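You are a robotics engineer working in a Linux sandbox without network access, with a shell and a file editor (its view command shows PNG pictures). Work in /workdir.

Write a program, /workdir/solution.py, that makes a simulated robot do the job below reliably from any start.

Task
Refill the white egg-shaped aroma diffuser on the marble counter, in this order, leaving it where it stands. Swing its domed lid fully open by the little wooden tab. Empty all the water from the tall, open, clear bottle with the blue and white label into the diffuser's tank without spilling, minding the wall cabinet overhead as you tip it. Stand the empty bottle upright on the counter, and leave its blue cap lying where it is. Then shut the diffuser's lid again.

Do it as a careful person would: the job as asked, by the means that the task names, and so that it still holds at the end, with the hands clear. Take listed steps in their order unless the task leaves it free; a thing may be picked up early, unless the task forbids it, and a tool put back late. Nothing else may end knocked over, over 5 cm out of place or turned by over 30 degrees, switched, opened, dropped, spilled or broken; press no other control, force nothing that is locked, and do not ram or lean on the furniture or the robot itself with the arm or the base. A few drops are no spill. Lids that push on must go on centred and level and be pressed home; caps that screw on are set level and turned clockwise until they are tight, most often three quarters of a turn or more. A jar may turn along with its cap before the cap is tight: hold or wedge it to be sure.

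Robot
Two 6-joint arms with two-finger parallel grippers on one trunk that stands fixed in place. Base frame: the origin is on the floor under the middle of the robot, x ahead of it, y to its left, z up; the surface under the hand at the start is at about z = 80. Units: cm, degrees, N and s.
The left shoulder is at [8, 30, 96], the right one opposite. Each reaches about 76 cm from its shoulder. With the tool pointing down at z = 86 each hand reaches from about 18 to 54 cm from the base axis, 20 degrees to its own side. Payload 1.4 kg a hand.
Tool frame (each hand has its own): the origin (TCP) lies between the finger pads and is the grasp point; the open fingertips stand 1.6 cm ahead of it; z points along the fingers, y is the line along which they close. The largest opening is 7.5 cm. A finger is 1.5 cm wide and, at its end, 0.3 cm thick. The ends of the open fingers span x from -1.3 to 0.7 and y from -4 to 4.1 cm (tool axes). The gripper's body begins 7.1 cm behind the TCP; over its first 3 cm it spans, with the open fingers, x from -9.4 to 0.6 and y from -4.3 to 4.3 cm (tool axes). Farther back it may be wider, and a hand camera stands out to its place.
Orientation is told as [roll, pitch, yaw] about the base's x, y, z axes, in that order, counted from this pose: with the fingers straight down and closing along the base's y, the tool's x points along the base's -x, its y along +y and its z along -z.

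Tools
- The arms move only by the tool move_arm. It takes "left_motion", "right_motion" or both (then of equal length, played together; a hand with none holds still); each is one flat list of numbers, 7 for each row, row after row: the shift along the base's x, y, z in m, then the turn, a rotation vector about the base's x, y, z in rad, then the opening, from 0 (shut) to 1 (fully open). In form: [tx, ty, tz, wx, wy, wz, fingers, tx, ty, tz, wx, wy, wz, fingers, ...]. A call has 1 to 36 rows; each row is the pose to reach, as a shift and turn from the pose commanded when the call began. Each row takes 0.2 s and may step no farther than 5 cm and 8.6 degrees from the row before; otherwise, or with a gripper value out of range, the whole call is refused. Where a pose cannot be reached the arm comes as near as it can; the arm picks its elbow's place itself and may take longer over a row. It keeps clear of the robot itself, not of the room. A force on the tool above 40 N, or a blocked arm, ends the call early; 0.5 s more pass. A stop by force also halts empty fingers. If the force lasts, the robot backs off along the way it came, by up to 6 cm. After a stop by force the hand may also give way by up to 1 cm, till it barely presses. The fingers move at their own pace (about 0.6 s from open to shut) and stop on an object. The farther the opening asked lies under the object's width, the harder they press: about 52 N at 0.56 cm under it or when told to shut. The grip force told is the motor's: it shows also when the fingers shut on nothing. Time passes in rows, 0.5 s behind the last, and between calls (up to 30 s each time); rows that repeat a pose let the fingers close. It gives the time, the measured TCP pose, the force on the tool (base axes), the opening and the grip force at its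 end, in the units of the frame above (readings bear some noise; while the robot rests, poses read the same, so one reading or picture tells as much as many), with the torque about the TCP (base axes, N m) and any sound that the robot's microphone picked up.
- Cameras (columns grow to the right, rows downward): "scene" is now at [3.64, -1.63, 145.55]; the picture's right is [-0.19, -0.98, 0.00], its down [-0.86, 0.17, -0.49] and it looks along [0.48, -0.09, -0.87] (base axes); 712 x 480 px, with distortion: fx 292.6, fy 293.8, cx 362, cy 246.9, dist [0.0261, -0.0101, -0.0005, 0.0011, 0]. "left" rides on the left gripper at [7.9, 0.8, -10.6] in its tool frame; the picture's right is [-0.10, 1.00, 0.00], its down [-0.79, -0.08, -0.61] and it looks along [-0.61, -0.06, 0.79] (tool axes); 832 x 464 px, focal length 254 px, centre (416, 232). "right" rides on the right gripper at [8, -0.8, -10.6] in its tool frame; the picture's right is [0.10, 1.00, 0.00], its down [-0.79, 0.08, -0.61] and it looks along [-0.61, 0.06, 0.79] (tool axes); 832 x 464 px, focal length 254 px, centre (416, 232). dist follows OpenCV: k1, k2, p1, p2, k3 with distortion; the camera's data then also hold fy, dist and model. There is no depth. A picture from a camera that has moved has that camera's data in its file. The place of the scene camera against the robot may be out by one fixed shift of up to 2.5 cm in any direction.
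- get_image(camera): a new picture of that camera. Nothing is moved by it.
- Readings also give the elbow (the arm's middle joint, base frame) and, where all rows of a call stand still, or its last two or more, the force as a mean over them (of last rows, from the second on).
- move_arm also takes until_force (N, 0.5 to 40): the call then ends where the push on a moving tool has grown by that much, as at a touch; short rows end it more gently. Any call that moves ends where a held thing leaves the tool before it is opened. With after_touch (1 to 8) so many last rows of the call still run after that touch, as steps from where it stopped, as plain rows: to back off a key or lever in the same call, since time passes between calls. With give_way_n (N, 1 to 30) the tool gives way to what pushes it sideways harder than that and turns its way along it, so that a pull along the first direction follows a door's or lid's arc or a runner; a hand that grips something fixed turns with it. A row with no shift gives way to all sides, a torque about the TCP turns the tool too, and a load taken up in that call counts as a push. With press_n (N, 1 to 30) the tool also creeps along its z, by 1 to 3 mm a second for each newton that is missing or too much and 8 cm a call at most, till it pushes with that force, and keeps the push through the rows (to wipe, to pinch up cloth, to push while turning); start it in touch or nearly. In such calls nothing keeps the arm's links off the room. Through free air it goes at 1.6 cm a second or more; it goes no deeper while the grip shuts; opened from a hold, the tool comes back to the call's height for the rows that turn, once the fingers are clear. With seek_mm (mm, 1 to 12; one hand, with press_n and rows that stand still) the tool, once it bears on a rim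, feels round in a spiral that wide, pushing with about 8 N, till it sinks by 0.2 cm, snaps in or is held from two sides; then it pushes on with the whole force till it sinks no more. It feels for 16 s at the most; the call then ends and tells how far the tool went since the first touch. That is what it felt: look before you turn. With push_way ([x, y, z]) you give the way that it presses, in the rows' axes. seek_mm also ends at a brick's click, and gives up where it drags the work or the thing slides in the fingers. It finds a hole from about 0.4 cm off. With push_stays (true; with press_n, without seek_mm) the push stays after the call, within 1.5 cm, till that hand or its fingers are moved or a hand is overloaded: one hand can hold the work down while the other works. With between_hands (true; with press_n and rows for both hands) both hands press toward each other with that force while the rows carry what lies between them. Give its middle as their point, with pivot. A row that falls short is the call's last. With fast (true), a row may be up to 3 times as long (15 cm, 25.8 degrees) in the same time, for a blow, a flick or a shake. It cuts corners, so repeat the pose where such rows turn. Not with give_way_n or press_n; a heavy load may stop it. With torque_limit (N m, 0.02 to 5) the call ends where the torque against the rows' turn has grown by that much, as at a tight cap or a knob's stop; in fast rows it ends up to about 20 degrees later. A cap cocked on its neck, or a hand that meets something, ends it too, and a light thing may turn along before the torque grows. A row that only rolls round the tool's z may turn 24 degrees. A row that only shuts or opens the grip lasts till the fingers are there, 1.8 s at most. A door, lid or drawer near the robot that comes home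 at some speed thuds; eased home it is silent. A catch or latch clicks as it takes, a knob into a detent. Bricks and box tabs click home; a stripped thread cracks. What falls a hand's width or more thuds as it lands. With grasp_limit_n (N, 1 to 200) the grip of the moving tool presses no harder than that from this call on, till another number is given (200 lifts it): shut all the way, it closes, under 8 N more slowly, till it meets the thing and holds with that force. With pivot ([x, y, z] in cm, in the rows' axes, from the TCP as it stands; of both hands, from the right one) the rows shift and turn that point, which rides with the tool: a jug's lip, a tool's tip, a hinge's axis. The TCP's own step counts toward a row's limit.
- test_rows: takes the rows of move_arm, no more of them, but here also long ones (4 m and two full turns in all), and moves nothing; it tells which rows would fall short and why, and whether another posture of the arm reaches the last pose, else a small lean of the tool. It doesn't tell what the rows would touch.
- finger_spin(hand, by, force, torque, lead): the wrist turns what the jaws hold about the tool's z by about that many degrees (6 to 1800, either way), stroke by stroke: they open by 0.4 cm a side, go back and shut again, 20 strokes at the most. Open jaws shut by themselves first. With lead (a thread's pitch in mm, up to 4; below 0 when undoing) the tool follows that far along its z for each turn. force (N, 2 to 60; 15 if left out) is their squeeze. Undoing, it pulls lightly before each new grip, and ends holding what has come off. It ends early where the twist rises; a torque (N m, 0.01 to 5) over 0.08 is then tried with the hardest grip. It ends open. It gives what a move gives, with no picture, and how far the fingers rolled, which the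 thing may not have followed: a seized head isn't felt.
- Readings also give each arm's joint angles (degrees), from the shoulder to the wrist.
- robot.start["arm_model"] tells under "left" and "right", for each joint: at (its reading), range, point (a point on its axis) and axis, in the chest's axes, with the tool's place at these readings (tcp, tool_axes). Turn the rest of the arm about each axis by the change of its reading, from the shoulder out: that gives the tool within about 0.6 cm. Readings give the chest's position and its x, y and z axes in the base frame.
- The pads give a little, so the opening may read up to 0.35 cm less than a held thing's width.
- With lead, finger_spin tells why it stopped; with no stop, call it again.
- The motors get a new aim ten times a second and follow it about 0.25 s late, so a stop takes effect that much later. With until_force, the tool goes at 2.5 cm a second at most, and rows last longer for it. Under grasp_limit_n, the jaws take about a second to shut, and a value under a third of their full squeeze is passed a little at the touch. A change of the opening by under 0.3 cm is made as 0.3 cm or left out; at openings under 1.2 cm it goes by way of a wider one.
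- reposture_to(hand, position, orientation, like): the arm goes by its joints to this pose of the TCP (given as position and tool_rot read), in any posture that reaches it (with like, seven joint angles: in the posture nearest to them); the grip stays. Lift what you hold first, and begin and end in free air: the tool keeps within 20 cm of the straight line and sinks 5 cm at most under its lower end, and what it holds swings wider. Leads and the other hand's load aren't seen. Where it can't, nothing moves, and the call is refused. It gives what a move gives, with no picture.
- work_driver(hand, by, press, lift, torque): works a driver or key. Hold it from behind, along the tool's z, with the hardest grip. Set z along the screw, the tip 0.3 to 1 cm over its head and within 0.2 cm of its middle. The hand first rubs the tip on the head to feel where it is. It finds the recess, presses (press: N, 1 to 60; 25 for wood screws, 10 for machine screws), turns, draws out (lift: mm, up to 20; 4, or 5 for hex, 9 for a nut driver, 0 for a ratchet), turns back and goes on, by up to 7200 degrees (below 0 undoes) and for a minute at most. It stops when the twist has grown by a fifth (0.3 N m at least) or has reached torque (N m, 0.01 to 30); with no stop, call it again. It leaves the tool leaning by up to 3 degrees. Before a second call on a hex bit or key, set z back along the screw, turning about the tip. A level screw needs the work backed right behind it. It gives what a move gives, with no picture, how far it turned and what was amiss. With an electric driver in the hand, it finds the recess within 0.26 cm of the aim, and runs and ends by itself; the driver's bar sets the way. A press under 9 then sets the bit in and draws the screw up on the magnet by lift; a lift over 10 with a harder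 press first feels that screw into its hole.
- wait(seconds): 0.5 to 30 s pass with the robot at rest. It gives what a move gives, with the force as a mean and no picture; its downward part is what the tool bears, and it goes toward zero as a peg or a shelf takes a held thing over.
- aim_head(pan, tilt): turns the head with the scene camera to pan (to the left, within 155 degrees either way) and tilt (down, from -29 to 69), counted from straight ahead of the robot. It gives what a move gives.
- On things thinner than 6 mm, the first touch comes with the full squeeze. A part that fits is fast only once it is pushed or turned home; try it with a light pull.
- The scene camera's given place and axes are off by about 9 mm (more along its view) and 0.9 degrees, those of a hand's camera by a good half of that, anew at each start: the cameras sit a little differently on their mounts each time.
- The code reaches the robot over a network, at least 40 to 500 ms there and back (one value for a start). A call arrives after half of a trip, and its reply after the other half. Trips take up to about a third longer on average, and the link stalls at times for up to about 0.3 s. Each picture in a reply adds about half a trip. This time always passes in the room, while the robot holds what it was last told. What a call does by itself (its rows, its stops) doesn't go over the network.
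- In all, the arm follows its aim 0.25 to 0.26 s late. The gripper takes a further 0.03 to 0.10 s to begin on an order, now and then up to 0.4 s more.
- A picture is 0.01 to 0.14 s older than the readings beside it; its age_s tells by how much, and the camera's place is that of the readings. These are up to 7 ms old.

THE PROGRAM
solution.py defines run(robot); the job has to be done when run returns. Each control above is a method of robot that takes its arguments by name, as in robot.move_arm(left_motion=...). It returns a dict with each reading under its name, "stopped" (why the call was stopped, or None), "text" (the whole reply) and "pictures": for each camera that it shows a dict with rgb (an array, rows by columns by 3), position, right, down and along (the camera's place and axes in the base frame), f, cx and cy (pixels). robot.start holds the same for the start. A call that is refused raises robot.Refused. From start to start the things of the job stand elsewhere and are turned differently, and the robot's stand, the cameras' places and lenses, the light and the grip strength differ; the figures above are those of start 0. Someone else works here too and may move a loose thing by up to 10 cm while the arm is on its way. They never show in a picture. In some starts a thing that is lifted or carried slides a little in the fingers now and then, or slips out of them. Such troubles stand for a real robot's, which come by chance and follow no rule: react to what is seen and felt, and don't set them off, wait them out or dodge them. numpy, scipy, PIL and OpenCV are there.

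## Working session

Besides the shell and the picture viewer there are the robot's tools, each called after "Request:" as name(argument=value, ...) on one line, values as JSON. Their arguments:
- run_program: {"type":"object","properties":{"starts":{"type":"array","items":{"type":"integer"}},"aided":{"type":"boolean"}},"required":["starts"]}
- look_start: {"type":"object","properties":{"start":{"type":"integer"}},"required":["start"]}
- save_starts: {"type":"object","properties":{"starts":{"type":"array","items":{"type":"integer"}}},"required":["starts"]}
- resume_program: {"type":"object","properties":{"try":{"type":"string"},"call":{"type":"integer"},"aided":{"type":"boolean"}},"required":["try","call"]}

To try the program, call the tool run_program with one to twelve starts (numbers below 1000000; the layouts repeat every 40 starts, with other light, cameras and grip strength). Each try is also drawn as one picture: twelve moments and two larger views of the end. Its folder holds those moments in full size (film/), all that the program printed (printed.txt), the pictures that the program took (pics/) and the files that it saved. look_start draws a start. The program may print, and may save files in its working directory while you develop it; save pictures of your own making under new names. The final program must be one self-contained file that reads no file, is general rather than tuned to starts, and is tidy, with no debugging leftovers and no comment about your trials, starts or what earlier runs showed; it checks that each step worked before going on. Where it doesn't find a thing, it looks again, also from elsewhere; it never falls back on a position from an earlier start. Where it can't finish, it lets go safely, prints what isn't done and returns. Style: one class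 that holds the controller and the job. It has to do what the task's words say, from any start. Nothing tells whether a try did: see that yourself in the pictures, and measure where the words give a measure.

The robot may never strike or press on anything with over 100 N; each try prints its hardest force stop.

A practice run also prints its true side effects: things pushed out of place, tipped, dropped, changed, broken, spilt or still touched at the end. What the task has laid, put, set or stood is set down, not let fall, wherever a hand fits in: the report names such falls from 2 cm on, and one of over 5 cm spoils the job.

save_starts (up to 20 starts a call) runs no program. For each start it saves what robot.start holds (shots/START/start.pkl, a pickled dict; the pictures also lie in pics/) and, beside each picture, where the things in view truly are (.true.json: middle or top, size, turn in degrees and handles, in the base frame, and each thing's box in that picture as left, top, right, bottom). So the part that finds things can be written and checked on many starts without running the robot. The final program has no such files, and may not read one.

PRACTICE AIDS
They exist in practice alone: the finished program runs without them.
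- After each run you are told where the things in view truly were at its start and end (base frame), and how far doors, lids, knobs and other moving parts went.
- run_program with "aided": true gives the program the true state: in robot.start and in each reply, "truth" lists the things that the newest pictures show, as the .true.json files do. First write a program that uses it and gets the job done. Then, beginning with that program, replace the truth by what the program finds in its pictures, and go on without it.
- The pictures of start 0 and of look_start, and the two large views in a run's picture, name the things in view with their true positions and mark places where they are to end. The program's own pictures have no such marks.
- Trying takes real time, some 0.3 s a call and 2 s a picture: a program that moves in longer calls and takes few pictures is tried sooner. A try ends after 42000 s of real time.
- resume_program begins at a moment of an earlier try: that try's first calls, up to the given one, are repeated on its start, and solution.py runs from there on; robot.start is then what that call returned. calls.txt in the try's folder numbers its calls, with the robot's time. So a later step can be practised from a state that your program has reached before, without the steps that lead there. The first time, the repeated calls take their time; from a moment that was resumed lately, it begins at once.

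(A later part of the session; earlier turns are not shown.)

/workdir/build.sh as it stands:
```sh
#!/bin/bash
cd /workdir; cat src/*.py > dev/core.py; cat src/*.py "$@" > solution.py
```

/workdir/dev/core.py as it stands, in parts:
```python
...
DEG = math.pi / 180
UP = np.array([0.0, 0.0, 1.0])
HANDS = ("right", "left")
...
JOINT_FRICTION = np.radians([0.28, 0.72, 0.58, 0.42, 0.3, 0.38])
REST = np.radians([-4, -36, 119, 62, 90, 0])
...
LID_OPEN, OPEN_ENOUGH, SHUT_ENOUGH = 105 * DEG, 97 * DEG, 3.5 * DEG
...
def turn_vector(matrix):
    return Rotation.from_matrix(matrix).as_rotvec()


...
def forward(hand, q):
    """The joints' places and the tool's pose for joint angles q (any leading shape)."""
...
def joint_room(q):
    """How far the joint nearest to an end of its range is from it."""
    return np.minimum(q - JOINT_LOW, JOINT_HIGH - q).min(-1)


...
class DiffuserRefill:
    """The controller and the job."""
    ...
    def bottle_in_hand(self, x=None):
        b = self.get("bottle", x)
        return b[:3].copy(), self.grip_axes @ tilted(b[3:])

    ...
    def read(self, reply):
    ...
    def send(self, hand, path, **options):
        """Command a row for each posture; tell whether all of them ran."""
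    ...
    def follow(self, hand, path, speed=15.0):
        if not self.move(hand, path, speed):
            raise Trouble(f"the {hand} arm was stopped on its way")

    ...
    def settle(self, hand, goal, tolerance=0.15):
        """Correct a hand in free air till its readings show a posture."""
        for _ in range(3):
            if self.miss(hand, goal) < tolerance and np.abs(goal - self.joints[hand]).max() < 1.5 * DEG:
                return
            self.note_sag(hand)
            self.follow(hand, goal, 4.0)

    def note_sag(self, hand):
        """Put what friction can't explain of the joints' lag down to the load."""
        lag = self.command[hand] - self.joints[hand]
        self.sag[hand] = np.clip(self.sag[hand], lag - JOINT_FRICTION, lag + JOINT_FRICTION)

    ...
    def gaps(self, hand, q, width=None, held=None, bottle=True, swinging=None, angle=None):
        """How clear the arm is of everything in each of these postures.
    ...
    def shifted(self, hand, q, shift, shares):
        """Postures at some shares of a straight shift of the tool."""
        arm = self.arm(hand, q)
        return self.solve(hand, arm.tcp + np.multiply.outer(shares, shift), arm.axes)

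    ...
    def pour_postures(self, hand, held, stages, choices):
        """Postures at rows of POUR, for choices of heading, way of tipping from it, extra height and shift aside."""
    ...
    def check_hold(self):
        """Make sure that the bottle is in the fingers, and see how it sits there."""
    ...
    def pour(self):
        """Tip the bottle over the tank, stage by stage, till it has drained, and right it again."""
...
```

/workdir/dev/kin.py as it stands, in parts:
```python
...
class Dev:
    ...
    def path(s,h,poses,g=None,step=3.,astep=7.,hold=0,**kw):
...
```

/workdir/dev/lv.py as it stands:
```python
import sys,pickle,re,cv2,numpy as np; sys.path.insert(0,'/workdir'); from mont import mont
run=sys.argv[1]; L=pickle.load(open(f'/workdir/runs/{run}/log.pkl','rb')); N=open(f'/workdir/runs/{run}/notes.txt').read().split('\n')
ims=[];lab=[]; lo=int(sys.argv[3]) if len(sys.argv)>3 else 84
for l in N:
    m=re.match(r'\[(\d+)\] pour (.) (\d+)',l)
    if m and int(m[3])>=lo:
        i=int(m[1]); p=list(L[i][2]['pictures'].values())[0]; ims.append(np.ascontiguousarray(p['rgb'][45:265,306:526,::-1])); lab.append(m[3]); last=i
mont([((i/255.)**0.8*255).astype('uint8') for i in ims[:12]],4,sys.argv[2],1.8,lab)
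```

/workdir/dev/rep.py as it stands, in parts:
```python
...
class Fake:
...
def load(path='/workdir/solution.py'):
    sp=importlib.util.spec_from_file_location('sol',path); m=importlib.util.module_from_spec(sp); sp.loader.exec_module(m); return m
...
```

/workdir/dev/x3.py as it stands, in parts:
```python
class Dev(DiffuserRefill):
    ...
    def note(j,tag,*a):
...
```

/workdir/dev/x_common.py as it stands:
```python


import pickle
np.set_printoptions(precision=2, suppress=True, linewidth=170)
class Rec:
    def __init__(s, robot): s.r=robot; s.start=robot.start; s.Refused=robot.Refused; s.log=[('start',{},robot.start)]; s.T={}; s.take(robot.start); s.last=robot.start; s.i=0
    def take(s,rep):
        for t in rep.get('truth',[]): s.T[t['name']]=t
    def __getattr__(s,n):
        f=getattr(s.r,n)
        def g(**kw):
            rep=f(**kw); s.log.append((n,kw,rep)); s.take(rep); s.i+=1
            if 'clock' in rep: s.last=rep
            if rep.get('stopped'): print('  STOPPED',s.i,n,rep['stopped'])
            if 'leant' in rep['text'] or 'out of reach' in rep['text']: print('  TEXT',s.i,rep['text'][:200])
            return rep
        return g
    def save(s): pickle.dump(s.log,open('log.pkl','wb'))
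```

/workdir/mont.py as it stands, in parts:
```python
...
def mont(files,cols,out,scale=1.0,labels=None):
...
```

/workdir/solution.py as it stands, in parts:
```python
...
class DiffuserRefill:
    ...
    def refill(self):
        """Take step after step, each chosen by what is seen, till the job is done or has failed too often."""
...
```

Request:
run_program(starts=[8], aided=true)

```text
start 8: the program ran to its end; ended at 179 s after 96 calls; force stops 0; side effects: spilled 4 ml or g; water bottle is still touched; something was spilt; picture: runs/015_start8/film.png
truly, at the start (base frame, cm): aroma diffuser lid middle [60.1, -7.2, 92.0], turned to -0.0 degrees (shut 0.0, open 105.0); distilled water bottle middle [41.3, -14.8, 89.4], turned 178.0 degrees; aroma diffuser middle [60.2, -7.2, 85.5], turned -82.0 degrees; body lotion bottle middle [45.0, -41.5, 88.7], turned -100.0 degrees; body lotion bottle pump middle [44.2, -41.4, 99.7], slid to -0.0 (shut 0.0, open 1.4); straightener arm middle [40.2, 11.5, 85.1], turned to 9.0 degrees (shut 0.0, open 9.0); hair straightener middle [42.3, 11.5, 82.1], turned -90.0 degrees; heat mat middle [42.0, 11.5, 80.2], turned -90.0 degrees; distilled water bottle cap middle [28.0, -15.0, 80.8], turned 90.0 degrees; hair dryer middle [53.5, 46.5, 83.4], turned -99.0 degrees; make-up brush middle [59.8, -41.7, 87.4], turned -169.0 degrees; straightener key middle [53.0, 11.5, 84.1], slid to -0.0 (shut 0.0, open 0.3); brush pot middle [61.0, -40.5, 84.8], turned 90.0 degrees; pegs drawer middle [42.0, -26.5, 63.9], slid to 0.0 (shut 0.0, open 39.0); hair spray can middle [65.0, -28.5, 89.8], turned -95.0 degrees; face cloths drawer middle [42.0, 23.5, 63.9], slid to 0.0 (shut 0.0, open 39.0)
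truly, at the end (base frame, cm): aroma diffuser lid middle [67.1, -6.3, 95.6], turned to 105.0 degrees (shut 0.0, open 105.0); distilled water bottle middle [56.0, -19.2, 94.4], turned 132.0 degrees; aroma diffuser middle [60.2, -7.1, 85.5], turned -84.0 degrees; hair spray can middle [65.0, -28.5, 89.8], turned -95.0 degrees; hair spray can cap middle [65.0, -28.5, 100.0], turned -95.0 degrees; aroma diffuser cord middle [71.3, 5.2, 85.6]; straightener key middle [53.0, 11.5, 84.1], slid to -0.0 (shut 0.0, open 0.3); hair straightener cord middle [67.2, 13.5, 86.8]; aroma diffuser key middle [53.9, -7.7, 82.0], slid to -0.0 (shut 0.0, open 0.3); aroma diffuser plug middle [72.6, 8.5, 102.2], turned -90.0 degrees; make-up brush middle [61.0, -37.7, 88.4], turned 85.0 degrees; hair straightener plug middle [72.6, 14.5, 102.2], turned -90.0 degrees; hair straightener middle [42.3, 11.5, 82.1], turned -90.0 degrees; straightener arm middle [40.2, 11.5, 85.1], turned to 9.0 degrees (shut 0.0, open 9.0); make-up brush middle [59.8, -41.7, 87.4], turned -169.0 degrees; heat mat middle [42.0, 11.5, 80.2], turned -90.0 degrees
truly, parts that move: aroma diffuser lid turns from 0 (shut) to 105 (open) degrees: -0 at the start, -0 to 105 on the way, 105 at the end; body lotion bottle pump slides from 0 (shut) to 14 (open) mm: -0 at the start, -0 to -0 on the way, -0 at the end; straightener arm turns from 0 (shut) to 9 (open) degrees: 9 at the start, 9 to 9 on the way, 9 at the end; straightener key slides from 0 (shut) to 3 (open) mm: -0 at the start, -0 to -0 on the way, -0 at the end; pegs drawer slides from 0 (shut) to 390 (open) mm: 0 at the start, 0 to 0 on the way, 0 at the end; face cloths drawer slides from 0 (shut) to 390 (open) mm: 0 at the start, 0 to 0 on the way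, 0 at the end; hair dryer switch turns from 0 (shut) to 50 (open) degrees: -0 at the start, -0 to -0 on the way, -0 at the end; aroma diffuser key slides from 0 (shut) to 3 (open) mm: -0 at the start, -0 to -0 on the way, -0 at the end
```

```bash
cd /workdir && grep -A14 "plan  " runs/015_start8/notes.txt | cut -c1-100 | tr '\n' ' '; grep look runs/015_start8/notes.txt; python3 dev/lv.py 015_start8 v/a.png
```

```text
[54] plan  1.3 [[20.0, 50.0, 1.0, 0.0], [20.0, 50.0, 2.0, 0.0], [30.0, 50.0, 1.0, 0.0]] [54] [[20.  50.   1.   0. ]  [20.  50.   1.   0. ]  [20.  50.   2.2  0. ]  [20.  50.   4.   0. ]  [20.  50.   6.   0. ]  [20.  50.   4.   0. ]  [20.  50.   2.2  0. ]  [20.  50.   2.2  0. ]  [20.  50.   1.   0. ]  [20.  50.   1.   0. ]  [30.  50.   1.   0. ]] [56] track right bottle 36/58 tab 0/2  [57] track right diffuser 62/73 tab 0/2  [60] track right bottle 39/62 tab 0/0  [61] look 6.6 (22, -40.0, 25.0, 80.0)
```

View /workdir/v/a.png

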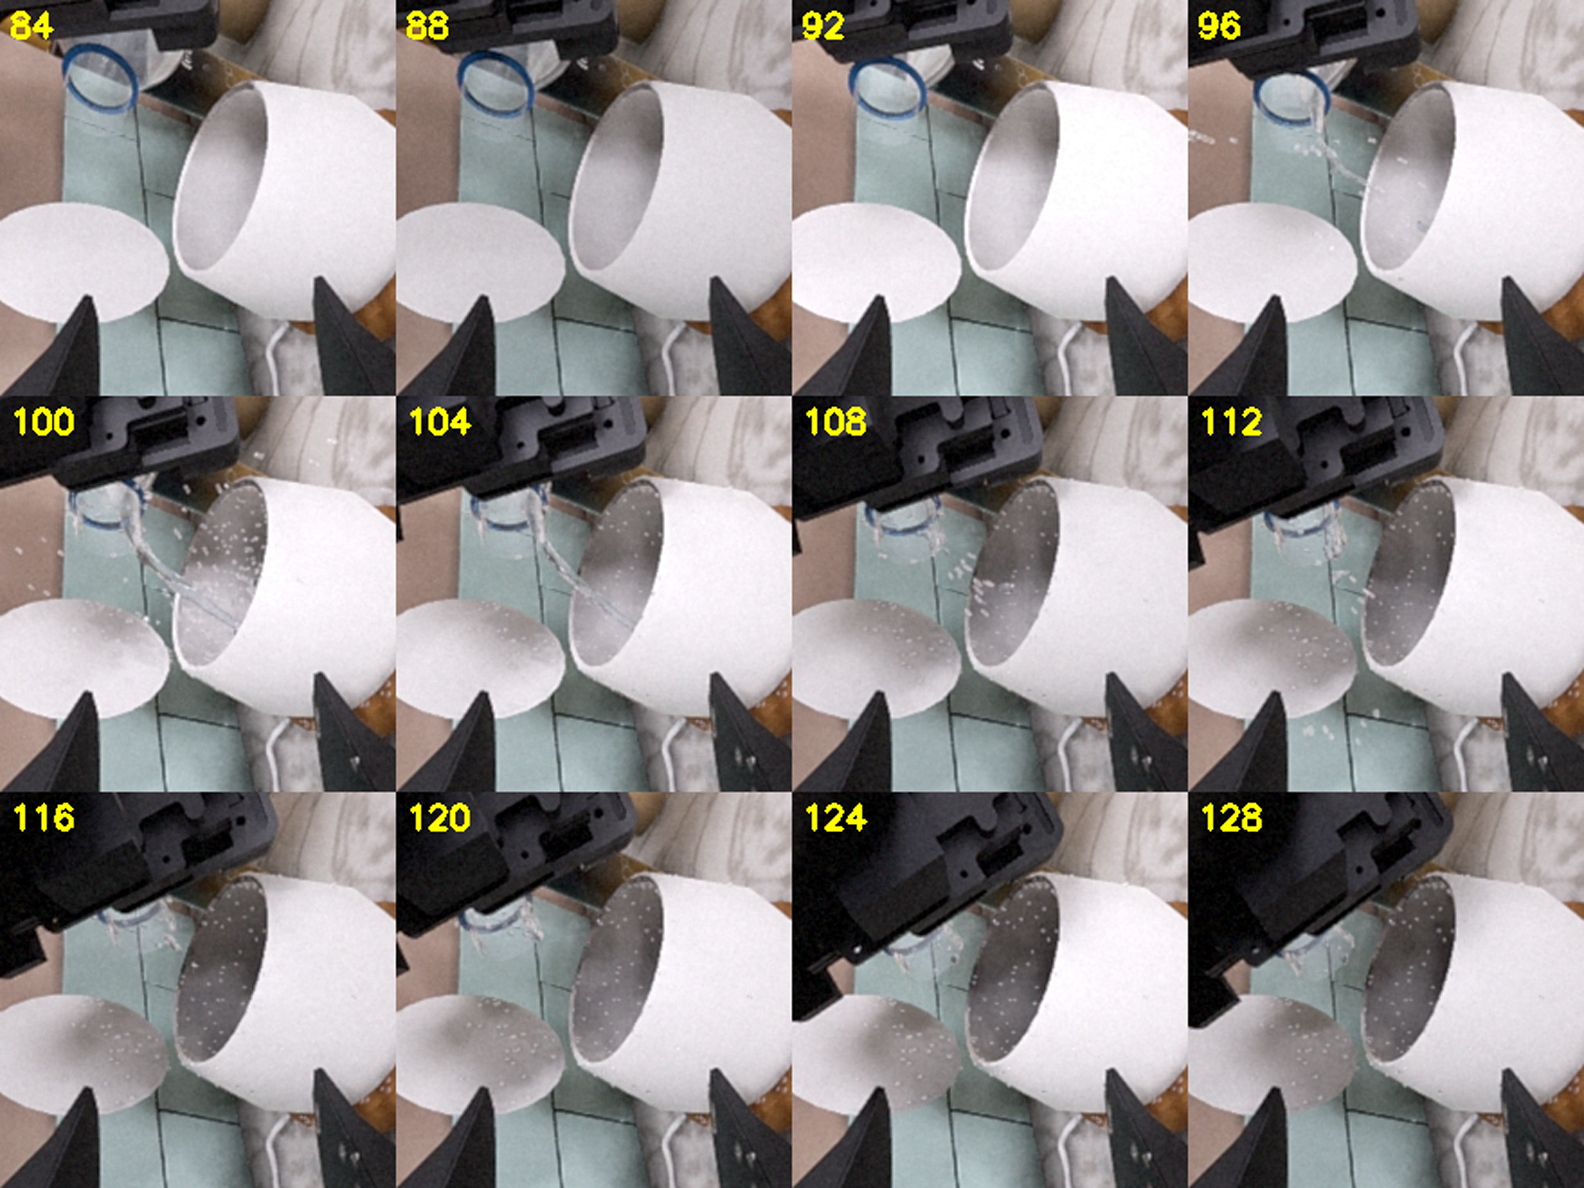

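```bash
cd /workdir
cat > dev/snap.py <<'E'
"snap.py run call class: the job's state at a call of a run"
import sys; sys.path.insert(0,'/workdir/dev')
from rep import *
run,n,cls=sys.argv[1],int(sys.argv[2]),sys.argv[3]
m=load(f'/workdir/runs/{run}/solution.py'); rb=Fake(run,n); j=getattr(m,cls)(rb); j.log=[]
try: j.refill()
except End: pass
d={k:v for k,v in vars(j).items() if k not in('robot','log')}; pickle.dump(d,open(f'/workdir/dev/state_{run}.pkl','wb')); print(rb.i,j.log[-3:])
E
sed -n 58,68p runs/015_start8/calls.txt; python3 dev/snap.py 015_start8 64 Dev2
```

```text
58 116.4 s move_arm
59 118.0 s move_arm
60 118.2 s get_image
61 120.7 s move_arm
62 127.7 s move_arm
63 128.0 s get_image
64 131.4 s move_arm
65 131.6 s get_image
66 133.9 s move_arm
67 134.2 s get_image
68 136.5 s move_arm
65 ['[60] track right bottle 39/62 tab 0/0 ', '[61] look 6.6 (22, -40.0, 25.0, 80.0)', '[63] track left diffuser 156/167 tab 17/26 ']
```

```bash
cd /workdir && cat > dev/x5.py <<'E'

# ---- experiment: resumed pour. KEY rows: tilt, short, height, aside, heading, side, seconds to get there
def run(robot):
    rb=Rec(robot); j=Dev(rb); j.log=[]; vars(j).update(pickle.load(open('/workdir/dev/state_%s.pkl'%STATE,'rb'))); j.read(robot.start); h=j.holder
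    K=np.array(KEY,float)
    def post(k):
        return j.pour_postures(h,j.bottle_in_hand(),np.stack([k[...,0]*DEG,k[...,1],k[...,2]],-1),np.stack([k[...,4]*DEG,k[...,5]*DEG,0*k[...,0],k[...,3]],-1))
    print('gaps',j.gaps(h,post(K),angle=LID_OPEN).round(1),'room',(joint_room(post(K))/DEG).round())
    j.follow(h,post(K[0]),3.0); j.settle(h,post(K[0]),.25); j.check_hold()
    for a,b in zip(K[:-1],K[1:]):
        n=max(1,round(b[6]/.2)); rows=post(np.linspace(a,b,n+1)[1:]); lead=j.command[h]-j.sag[h]-post(a)
        for row,step in zip(rows,np.diff(rows,axis=0,prepend=post(a)[None])):
            lead=np.clip(lead+4*step,-JOINT_FRICTION,JOINT_FRICTION); row+=j.sag[h]+lead
        j.send(h,rows); rb.get_image(camera='left'); j.note('pour',h,b[0],post(b)); j.note_sag(h)
    rb.wait(seconds=3); rb.get_image(camera='left'); j.note('pour',h,200,post(b))
    rb.save(); open('notes.txt','w').write('\n'.join(j.log)+'\n')
E
cat > ex.sh <<'E'
#!/bin/bash
cd /workdir; echo "STATE='$1'; KEY=$2" > dev/key.py; ./build.sh dev/x_common.py dev/x3.py dev/key.py dev/x5.py
E
chmod +x ex.sh; ./ex.sh 015_start8 "[[84,1.5,4.2,0,20,50,0],[104,1.2,3.4,0,20,50,1.4],[127,.6,3,0,25,50,3]]"
```

```text
(no output)
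```

Request:
resume_program(try="015_start8", call=64, aided=true)

```text
start 8: the program ran to its end; ended at 146 s after 8 calls; force stops 0; side effects: water bottle tipped; water bottle is still touched; picture: runs/016_start8/film.png
truly, at the start (base frame, cm): aroma diffuser lid middle [60.1, -7.2, 92.0], turned to -0.0 degrees (shut 0.0, open 105.0); distilled water bottle middle [41.3, -14.8, 89.4], turned 178.0 degrees; aroma diffuser middle [60.2, -7.2, 85.5], turned -82.0 degrees; body lotion bottle middle [45.0, -41.5, 88.7], turned -100.0 degrees; body lotion bottle pump middle [44.2, -41.4, 99.7], slid to -0.0 (shut 0.0, open 1.4); straightener arm middle [40.2, 11.5, 85.1], turned to 9.0 degrees (shut 0.0, open 9.0); hair straightener middle [42.3, 11.5, 82.1], turned -90.0 degrees; heat mat middle [42.0, 11.5, 80.2], turned -90.0 degrees; distilled water bottle cap middle [28.0, -15.0, 80.8], turned 90.0 degrees; hair dryer middle [53.5, 46.5, 83.4], turned -99.0 degrees; make-up brush middle [59.8, -41.7, 87.4], turned -169.0 degrees; straightener key middle [53.0, 11.5, 84.1], slid to -0.0 (shut 0.0, open 0.3); brush pot middle [61.0, -40.5, 84.8], turned 90.0 degrees; pegs drawer middle [42.0, -26.5, 63.9], slid to 0.0 (shut 0.0, open 39.0); hair spray can middle [65.0, -28.5, 89.8], turned -95.0 degrees; face cloths drawer middle [42.0, 23.5, 63.9], slid to 0.0 (shut 0.0, open 39.0)
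truly, at the end (base frame, cm): aroma diffuser lid middle [67.1, -6.3, 95.6], turned to 105.0 degrees (shut 0.0, open 105.0); distilled water bottle middle [58.2, -14.8, 100.9], turned -179.0 degrees; aroma diffuser middle [60.2, -7.1, 85.5], turned -84.0 degrees; aroma diffuser cord middle [71.3, 5.2, 85.6]; hair spray can cap middle [65.0, -28.5, 100.0], turned -95.0 degrees; straightener key middle [53.0, 11.5, 84.1], slid to -0.0 (shut 0.0, open 0.3); hair straightener cord middle [67.2, 13.5, 86.8]; aroma diffuser key middle [53.9, -7.7, 82.0], slid to -0.0 (shut 0.0, open 0.3); aroma diffuser plug middle [72.6, 8.5, 102.2], turned -90.0 degrees; hair spray can middle [65.0, -28.5, 89.8], turned -95.0 degrees; hair straightener plug middle [72.6, 14.5, 102.2], turned -90.0 degrees; hair straightener middle [42.3, 11.5, 82.1], turned -90.0 degrees; straightener arm middle [40.2, 11.5, 85.1], turned to 9.0 degrees (shut 0.0, open 9.0); heat mat middle [42.0, 11.5, 80.2], turned -90.0 degrees; make-up brush middle [61.0, -37.7, 88.4], turned 85.0 degrees; make-up brush middle [59.8, -41.7, 87.4], turned -169.0 degrees
truly, parts that move: aroma diffuser lid turns from 0 (shut) to 105 (open) degrees: -0 at the start, -0 to 105 on the way, 105 at the end; body lotion bottle pump slides from 0 (shut) to 14 (open) mm: -0 at the start, -0 to -0 on the way, -0 at the end; straightener arm turns from 0 (shut) to 9 (open) degrees: 9 at the start, 9 to 9 on the way, 9 at the end; straightener key slides from 0 (shut) to 3 (open) mm: -0 at the start, -0 to -0 on the way, -0 at the end; pegs drawer slides from 0 (shut) to 390 (open) mm: 0 at the start, 0 to 0 on the way, 0 at the end; face cloths drawer slides from 0 (shut) to 390 (open) mm: 0 at the start, 0 to 0 on the way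, 0 at the end; hair dryer switch turns from 0 (shut) to 50 (open) degrees: -0 at the start, -0 to -0 on the way, -0 at the end; aroma diffuser key slides from 0 (shut) to 3 (open) mm: -0 at the start, -0 to -0 on the way, -0 at the end
gaps [ 1.5  0.9 -3.2] room [ 43.  29. -10.]
```

```bash
cd /workdir && cat > dev/lv2.py <<'E'
"one row of left pictures for each run"
import sys,pickle,re,cv2,numpy as np; sys.path.insert(0,'/workdir'); from mont import mont
ims=[];lab=[]
for run in sys.argv[1:]:
    L=pickle.load(open(f'/workdir/runs/{run}/log.pkl','rb')); P=[r['pictures']['left']['rgb'] for n,k,r in L if n=='get_image' and k['camera']=='left']
    P=(P[:3]+P[-1:]+[P[0]*0]*3)[:4] if len(P)>3 else (P+[P[0]*0]*3)[:4]
    ims+=[np.ascontiguousarray(p[45:265,306:526,::-1]) for p in P]; lab+=[run[:3],'','','']
    print(run,[re.findall(r'B \[.*?\] (\d+)',l)[0] for l in open(f'/workdir/runs/{run}/notes.txt') if ' pour ' in l])
mont(ims,4,'/workdir/v/a.png',1.8,lab)
E
python3 dev/lv2.py 016_start8
```

```text
016_start8 ['102', '125', '125']
```

View /workdir/v/a.png

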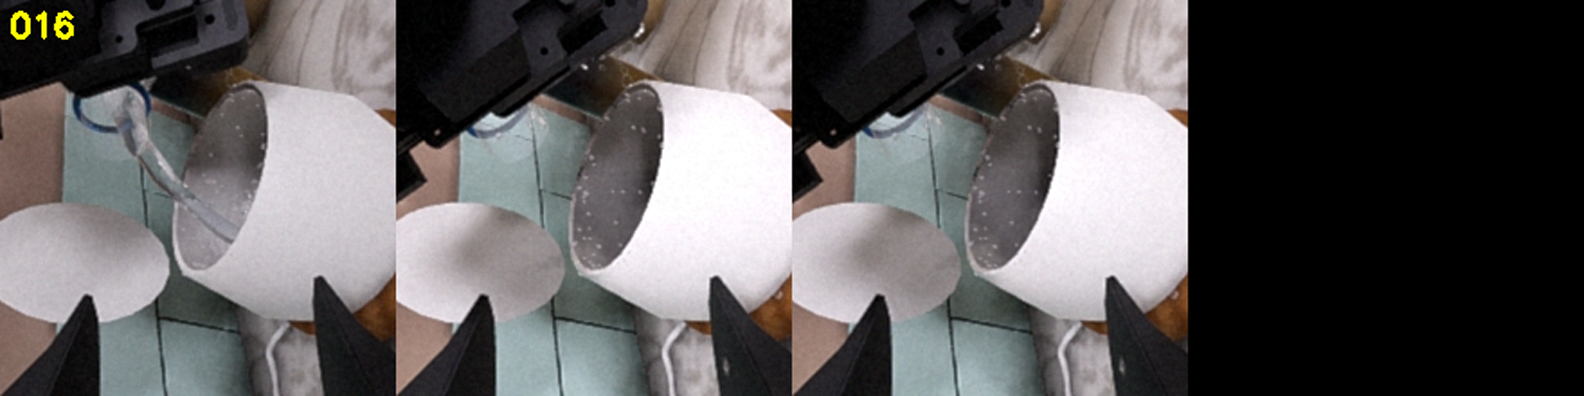

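```bash
cd /workdir && ./ex.sh 015_start8 "[[84,3,4.2,0,20,50,0],[104,3,3.4,0,20,50,1.4],[127,1.5,3,0,32,50,3]]"
```

```text
(no output)
```

Request:
resume_program(try="015_start8", call=64, aided=true)

```text
start 8: the program ran to its end; ended at 146 s after 8 calls; force stops 0; side effects: water bottle tipped; water bottle is still touched; picture: runs/017_start8/film.png
truly, at the start (base frame, cm): aroma diffuser lid middle [60.1, -7.2, 92.0], turned to -0.0 degrees (shut 0.0, open 105.0); distilled water bottle middle [41.3, -14.8, 89.4], turned 178.0 degrees; aroma diffuser middle [60.2, -7.2, 85.5], turned -82.0 degrees; body lotion bottle middle [45.0, -41.5, 88.7], turned -100.0 degrees; body lotion bottle pump middle [44.2, -41.4, 99.7], slid to -0.0 (shut 0.0, open 1.4); straightener arm middle [40.2, 11.5, 85.1], turned to 9.0 degrees (shut 0.0, open 9.0); hair straightener middle [42.3, 11.5, 82.1], turned -90.0 degrees; heat mat middle [42.0, 11.5, 80.2], turned -90.0 degrees; distilled water bottle cap middle [28.0, -15.0, 80.8], turned 90.0 degrees; hair dryer middle [53.5, 46.5, 83.4], turned -99.0 degrees; make-up brush middle [59.8, -41.7, 87.4], turned -169.0 degrees; straightener key middle [53.0, 11.5, 84.1], slid to -0.0 (shut 0.0, open 0.3); brush pot middle [61.0, -40.5, 84.8], turned 90.0 degrees; pegs drawer middle [42.0, -26.5, 63.9], slid to 0.0 (shut 0.0, open 39.0); hair spray can middle [65.0, -28.5, 89.8], turned -95.0 degrees; face cloths drawer middle [42.0, 23.5, 63.9], slid to 0.0 (shut 0.0, open 39.0)
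truly, at the end (base frame, cm): aroma diffuser lid middle [67.1, -6.3, 95.6], turned to 105.0 degrees (shut 0.0, open 105.0); distilled water bottle middle [59.3, -15.1, 100.3], turned -171.0 degrees; aroma diffuser middle [60.2, -7.1, 85.5], turned -84.0 degrees; hair spray can cap middle [65.0, -28.5, 100.0], turned -95.0 degrees; aroma diffuser cord middle [71.3, 5.2, 85.6]; straightener key middle [53.0, 11.5, 84.1], slid to -0.0 (shut 0.0, open 0.3); hair straightener cord middle [67.2, 13.5, 86.8]; aroma diffuser key middle [53.9, -7.7, 82.0], slid to -0.0 (shut 0.0, open 0.3); aroma diffuser plug middle [72.6, 8.5, 102.2], turned -90.0 degrees; hair spray can middle [65.0, -28.5, 89.8], turned -95.0 degrees; hair straightener plug middle [72.6, 14.5, 102.2], turned -90.0 degrees; hair straightener middle [42.3, 11.5, 82.1], turned -90.0 degrees; straightener arm middle [40.2, 11.5, 85.1], turned to 9.0 degrees (shut 0.0, open 9.0); make-up brush middle [61.0, -37.7, 88.4], turned 85.0 degrees; heat mat middle [42.0, 11.5, 80.2], turned -90.0 degrees; make-up brush middle [59.8, -41.7, 87.4], turned -169.0 degrees
truly, parts that move: aroma diffuser lid turns from 0 (shut) to 105 (open) degrees: -0 at the start, -0 to 105 on the way, 105 at the end; body lotion bottle pump slides from 0 (shut) to 14 (open) mm: -0 at the start, -0 to -0 on the way, -0 at the end; straightener arm turns from 0 (shut) to 9 (open) degrees: 9 at the start, 9 to 9 on the way, 9 at the end; straightener key slides from 0 (shut) to 3 (open) mm: -0 at the start, -0 to -0 on the way, -0 at the end; pegs drawer slides from 0 (shut) to 390 (open) mm: 0 at the start, 0 to 0 on the way, 0 at the end; face cloths drawer slides from 0 (shut) to 390 (open) mm: 0 at the start, 0 to 0 on the way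, 0 at the end; aroma diffuser key slides from 0 (shut) to 3 (open) mm: -0 at the start, -0 to -0 on the way, -0 at the end
gaps [ 2.3  2.4 -0.1] room [44. 31. 20.]
```

```bash
cd /workdir && ./ex.sh 015_start8 "[[84,3.5,8,0,20,50,0],[104,3.2,7.5,0,22,50,1.4],[127,1.5,7,0,35,50,3]]"
```

```text
(no output)
```

Request:
resume_program(try="015_start8", call=64, aided=true)

```text
start 8: the program ran to its end; ended at 147 s after 8 calls; force stops 0; side effects: water bottle tipped; water bottle is still touched; picture: runs/018_start8/film.png
truly, at the start (base frame, cm): aroma diffuser lid middle [60.1, -7.2, 92.0], turned to -0.0 degrees (shut 0.0, open 105.0); distilled water bottle middle [41.3, -14.8, 89.4], turned 178.0 degrees; aroma diffuser middle [60.2, -7.2, 85.5], turned -82.0 degrees; body lotion bottle middle [45.0, -41.5, 88.7], turned -100.0 degrees; body lotion bottle pump middle [44.2, -41.4, 99.7], slid to -0.0 (shut 0.0, open 1.4); straightener arm middle [40.2, 11.5, 85.1], turned to 9.0 degrees (shut 0.0, open 9.0); hair straightener middle [42.3, 11.5, 82.1], turned -90.0 degrees; heat mat middle [42.0, 11.5, 80.2], turned -90.0 degrees; distilled water bottle cap middle [28.0, -15.0, 80.8], turned 90.0 degrees; hair dryer middle [53.5, 46.5, 83.4], turned -99.0 degrees; make-up brush middle [59.8, -41.7, 87.4], turned -169.0 degrees; straightener key middle [53.0, 11.5, 84.1], slid to -0.0 (shut 0.0, open 0.3); brush pot middle [61.0, -40.5, 84.8], turned 90.0 degrees; pegs drawer middle [42.0, -26.5, 63.9], slid to 0.0 (shut 0.0, open 39.0); hair spray can middle [65.0, -28.5, 89.8], turned -95.0 degrees; face cloths drawer middle [42.0, 23.5, 63.9], slid to 0.0 (shut 0.0, open 39.0)
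truly, at the end (base frame, cm): aroma diffuser lid middle [67.1, -6.3, 95.6], turned to 105.0 degrees (shut 0.0, open 105.0); distilled water bottle middle [59.7, -15.2, 104.6], turned -167.0 degrees; aroma diffuser middle [60.2, -7.1, 85.5], turned -84.0 degrees; hair spray can cap middle [65.0, -28.5, 100.0], turned -95.0 degrees; aroma diffuser cord middle [71.3, 5.2, 85.6]; straightener key middle [53.0, 11.5, 84.1], slid to -0.0 (shut 0.0, open 0.3); hair straightener cord middle [67.2, 13.5, 86.8]; aroma diffuser key middle [53.9, -7.7, 82.0], slid to -0.0 (shut 0.0, open 0.3); aroma diffuser plug middle [72.6, 8.5, 102.2], turned -90.0 degrees; hair straightener plug middle [72.6, 14.5, 102.2], turned -90.0 degrees; hair spray can middle [65.0, -28.5, 89.8], turned -95.0 degrees; hair straightener middle [42.3, 11.5, 82.1], turned -90.0 degrees; straightener arm middle [40.2, 11.5, 85.1], turned to 9.0 degrees (shut 0.0, open 9.0); heat mat middle [42.0, 11.5, 80.2], turned -90.0 degrees; make-up brush middle [61.0, -37.7, 88.4], turned 85.0 degrees; make-up brush middle [62.4, -41.1, 87.4], turned -35.0 degrees
truly, parts that move: aroma diffuser lid turns from 0 (shut) to 105 (open) degrees: -0 at the start, -0 to 105 on the way, 105 at the end; body lotion bottle pump slides from 0 (shut) to 14 (open) mm: -0 at the start, -0 to -0 on the way, -0 at the end; straightener arm turns from 0 (shut) to 9 (open) degrees: 9 at the start, 9 to 9 on the way, 9 at the end; straightener key slides from 0 (shut) to 3 (open) mm: -0 at the start, -0 to -0 on the way, -0 at the end; pegs drawer slides from 0 (shut) to 390 (open) mm: 0 at the start, 0 to 0 on the way, 0 at the end; face cloths drawer slides from 0 (shut) to 390 (open) mm: 0 at the start, 0 to 0 on the way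, 0 at the end; aroma diffuser key slides from 0 (shut) to 3 (open) mm: -0 at the start, -0 to -0 on the way, -0 at the end
gaps [4.7 5.5 3.3] room [44. 32. 22.]
```

```bash
cd /workdir && ./ex.sh 015_start8 "[[88,-.5,4.2,0,20,50,0],[102,-.5,3.4,0,20,50,7],[127,-.8,3,0,32,50,7]]"
```

```text
(no output)
```

Request:
resume_program(try="015_start8", call=64, aided=true)

```text
start 8: the program ran to its end; ended at 156 s after 8 calls; force stops 0; side effects: water bottle tipped; spilled 4 ml or g; water bottle is still touched; something was spilt; picture: runs/019_start8/film.png
truly, at the start (base frame, cm): aroma diffuser lid middle [60.1, -7.2, 92.0], turned to -0.0 degrees (shut 0.0, open 105.0); distilled water bottle middle [41.3, -14.8, 89.4], turned 178.0 degrees; aroma diffuser middle [60.2, -7.2, 85.5], turned -82.0 degrees; body lotion bottle middle [45.0, -41.5, 88.7], turned -100.0 degrees; body lotion bottle pump middle [44.2, -41.4, 99.7], slid to -0.0 (shut 0.0, open 1.4); straightener arm middle [40.2, 11.5, 85.1], turned to 9.0 degrees (shut 0.0, open 9.0); hair straightener middle [42.3, 11.5, 82.1], turned -90.0 degrees; heat mat middle [42.0, 11.5, 80.2], turned -90.0 degrees; distilled water bottle cap middle [28.0, -15.0, 80.8], turned 90.0 degrees; hair dryer middle [53.5, 46.5, 83.4], turned -99.0 degrees; make-up brush middle [59.8, -41.7, 87.4], turned -169.0 degrees; straightener key middle [53.0, 11.5, 84.1], slid to -0.0 (shut 0.0, open 0.3); brush pot middle [61.0, -40.5, 84.8], turned 90.0 degrees; pegs drawer middle [42.0, -26.5, 63.9], slid to 0.0 (shut 0.0, open 39.0); hair spray can middle [65.0, -28.5, 89.8], turned -95.0 degrees; face cloths drawer middle [42.0, 23.5, 63.9], slid to 0.0 (shut 0.0, open 39.0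)
truly, at the end (base frame, cm): aroma diffuser lid middle [67.1, -6.3, 95.6], turned to 105.0 degrees (shut 0.0, open 105.0); distilled water bottle middle [59.5, -12.7, 100.9], turned -170.0 degrees; aroma diffuser middle [60.2, -7.1, 85.5], turned -84.0 degrees; aroma diffuser cord middle [71.3, 5.2, 85.6]; straightener key middle [53.0, 11.5, 84.1], slid to -0.0 (shut 0.0, open 0.3); hair straightener cord middle [67.2, 13.5, 86.8]; hair spray can cap middle [65.0, -28.5, 100.0], turned -95.0 degrees; aroma diffuser key middle [53.9, -7.7, 82.0], slid to -0.0 (shut 0.0, open 0.3); aroma diffuser plug middle [72.6, 8.5, 102.2], turned -90.0 degrees; hair spray can middle [65.0, -28.5, 89.8], turned -95.0 degrees; hair straightener plug middle [72.6, 14.5, 102.2], turned -90.0 degrees; hair straightener middle [42.3, 11.5, 82.1], turned -90.0 degrees; straightener arm middle [40.2, 11.5, 85.1], turned to 9.0 degrees (shut 0.0, open 9.0); heat mat middle [42.0, 11.5, 80.2], turned -90.0 degrees; make-up brush middle [61.0, -37.7, 88.4], turned 85.0 degrees; make-up brush middle [62.4, -41.1, 87.4], turned -35.0 degrees
truly, parts that move: aroma diffuser lid turns from 0 (shut) to 105 (open) degrees: -0 at the start, -0 to 105 on the way, 105 at the end; body lotion bottle pump slides from 0 (shut) to 14 (open) mm: -0 at the start, -0 to -0 on the way, -0 at the end; straightener arm turns from 0 (shut) to 9 (open) degrees: 9 at the start, 9 to 9 on the way, 9 at the end; straightener key slides from 0 (shut) to 3 (open) mm: -0 at the start, -0 to -0 on the way, -0 at the end; pegs drawer slides from 0 (shut) to 390 (open) mm: 0 at the start, 0 to 0 on the way, 0 at the end; face cloths drawer slides from 0 (shut) to 390 (open) mm: 0 at the start, 0 to 0 on the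 way, 0 at the end; aroma diffuser key slides from 0 (shut) to 3 (open) mm: -0 at the start, -0 to -0 on the way, -0 at the end
gaps [ 1.5  0.1 -1.8] room [40. 22. 19.]
```

```bash
cd /workdir
python3 dev/lv2.py 017_start8 018_start8 019_start8
```

```text
017_start8 ['102', '126', '126']
018_start8 ['102', '126', '126']
019_start8 ['100', '125', '125']
```

View /workdir/v/a.png

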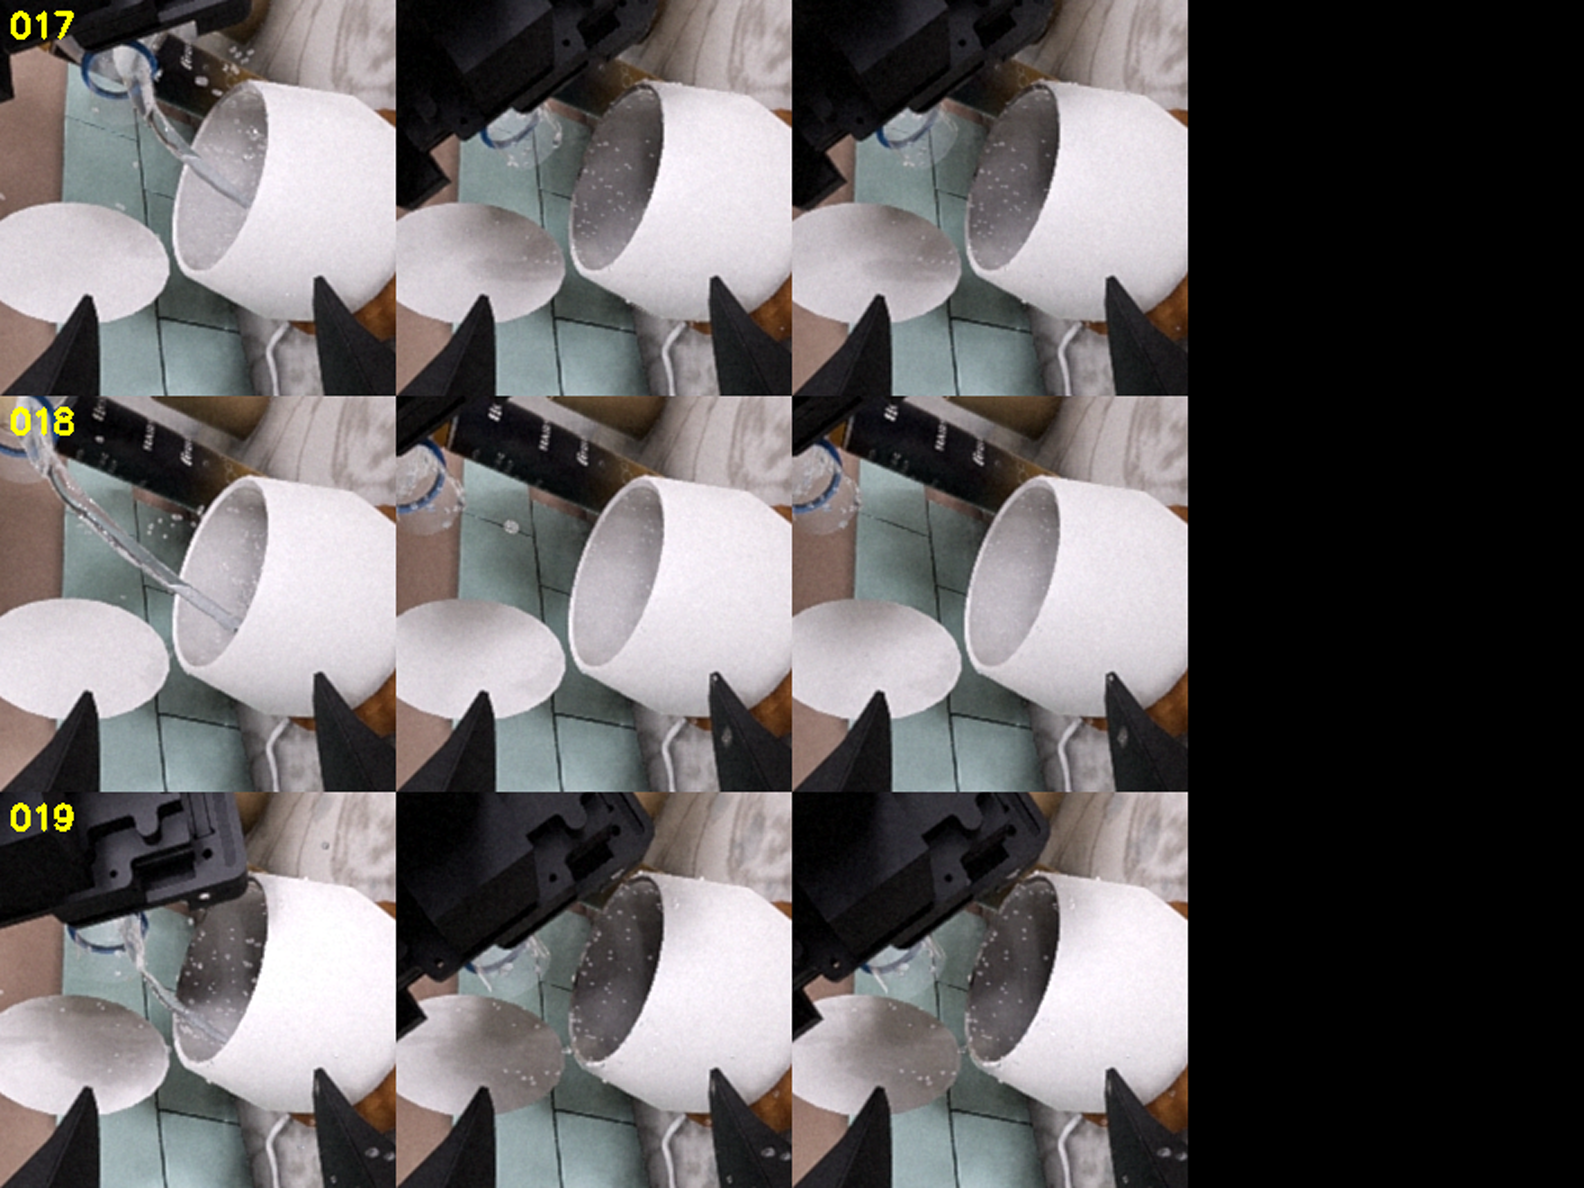

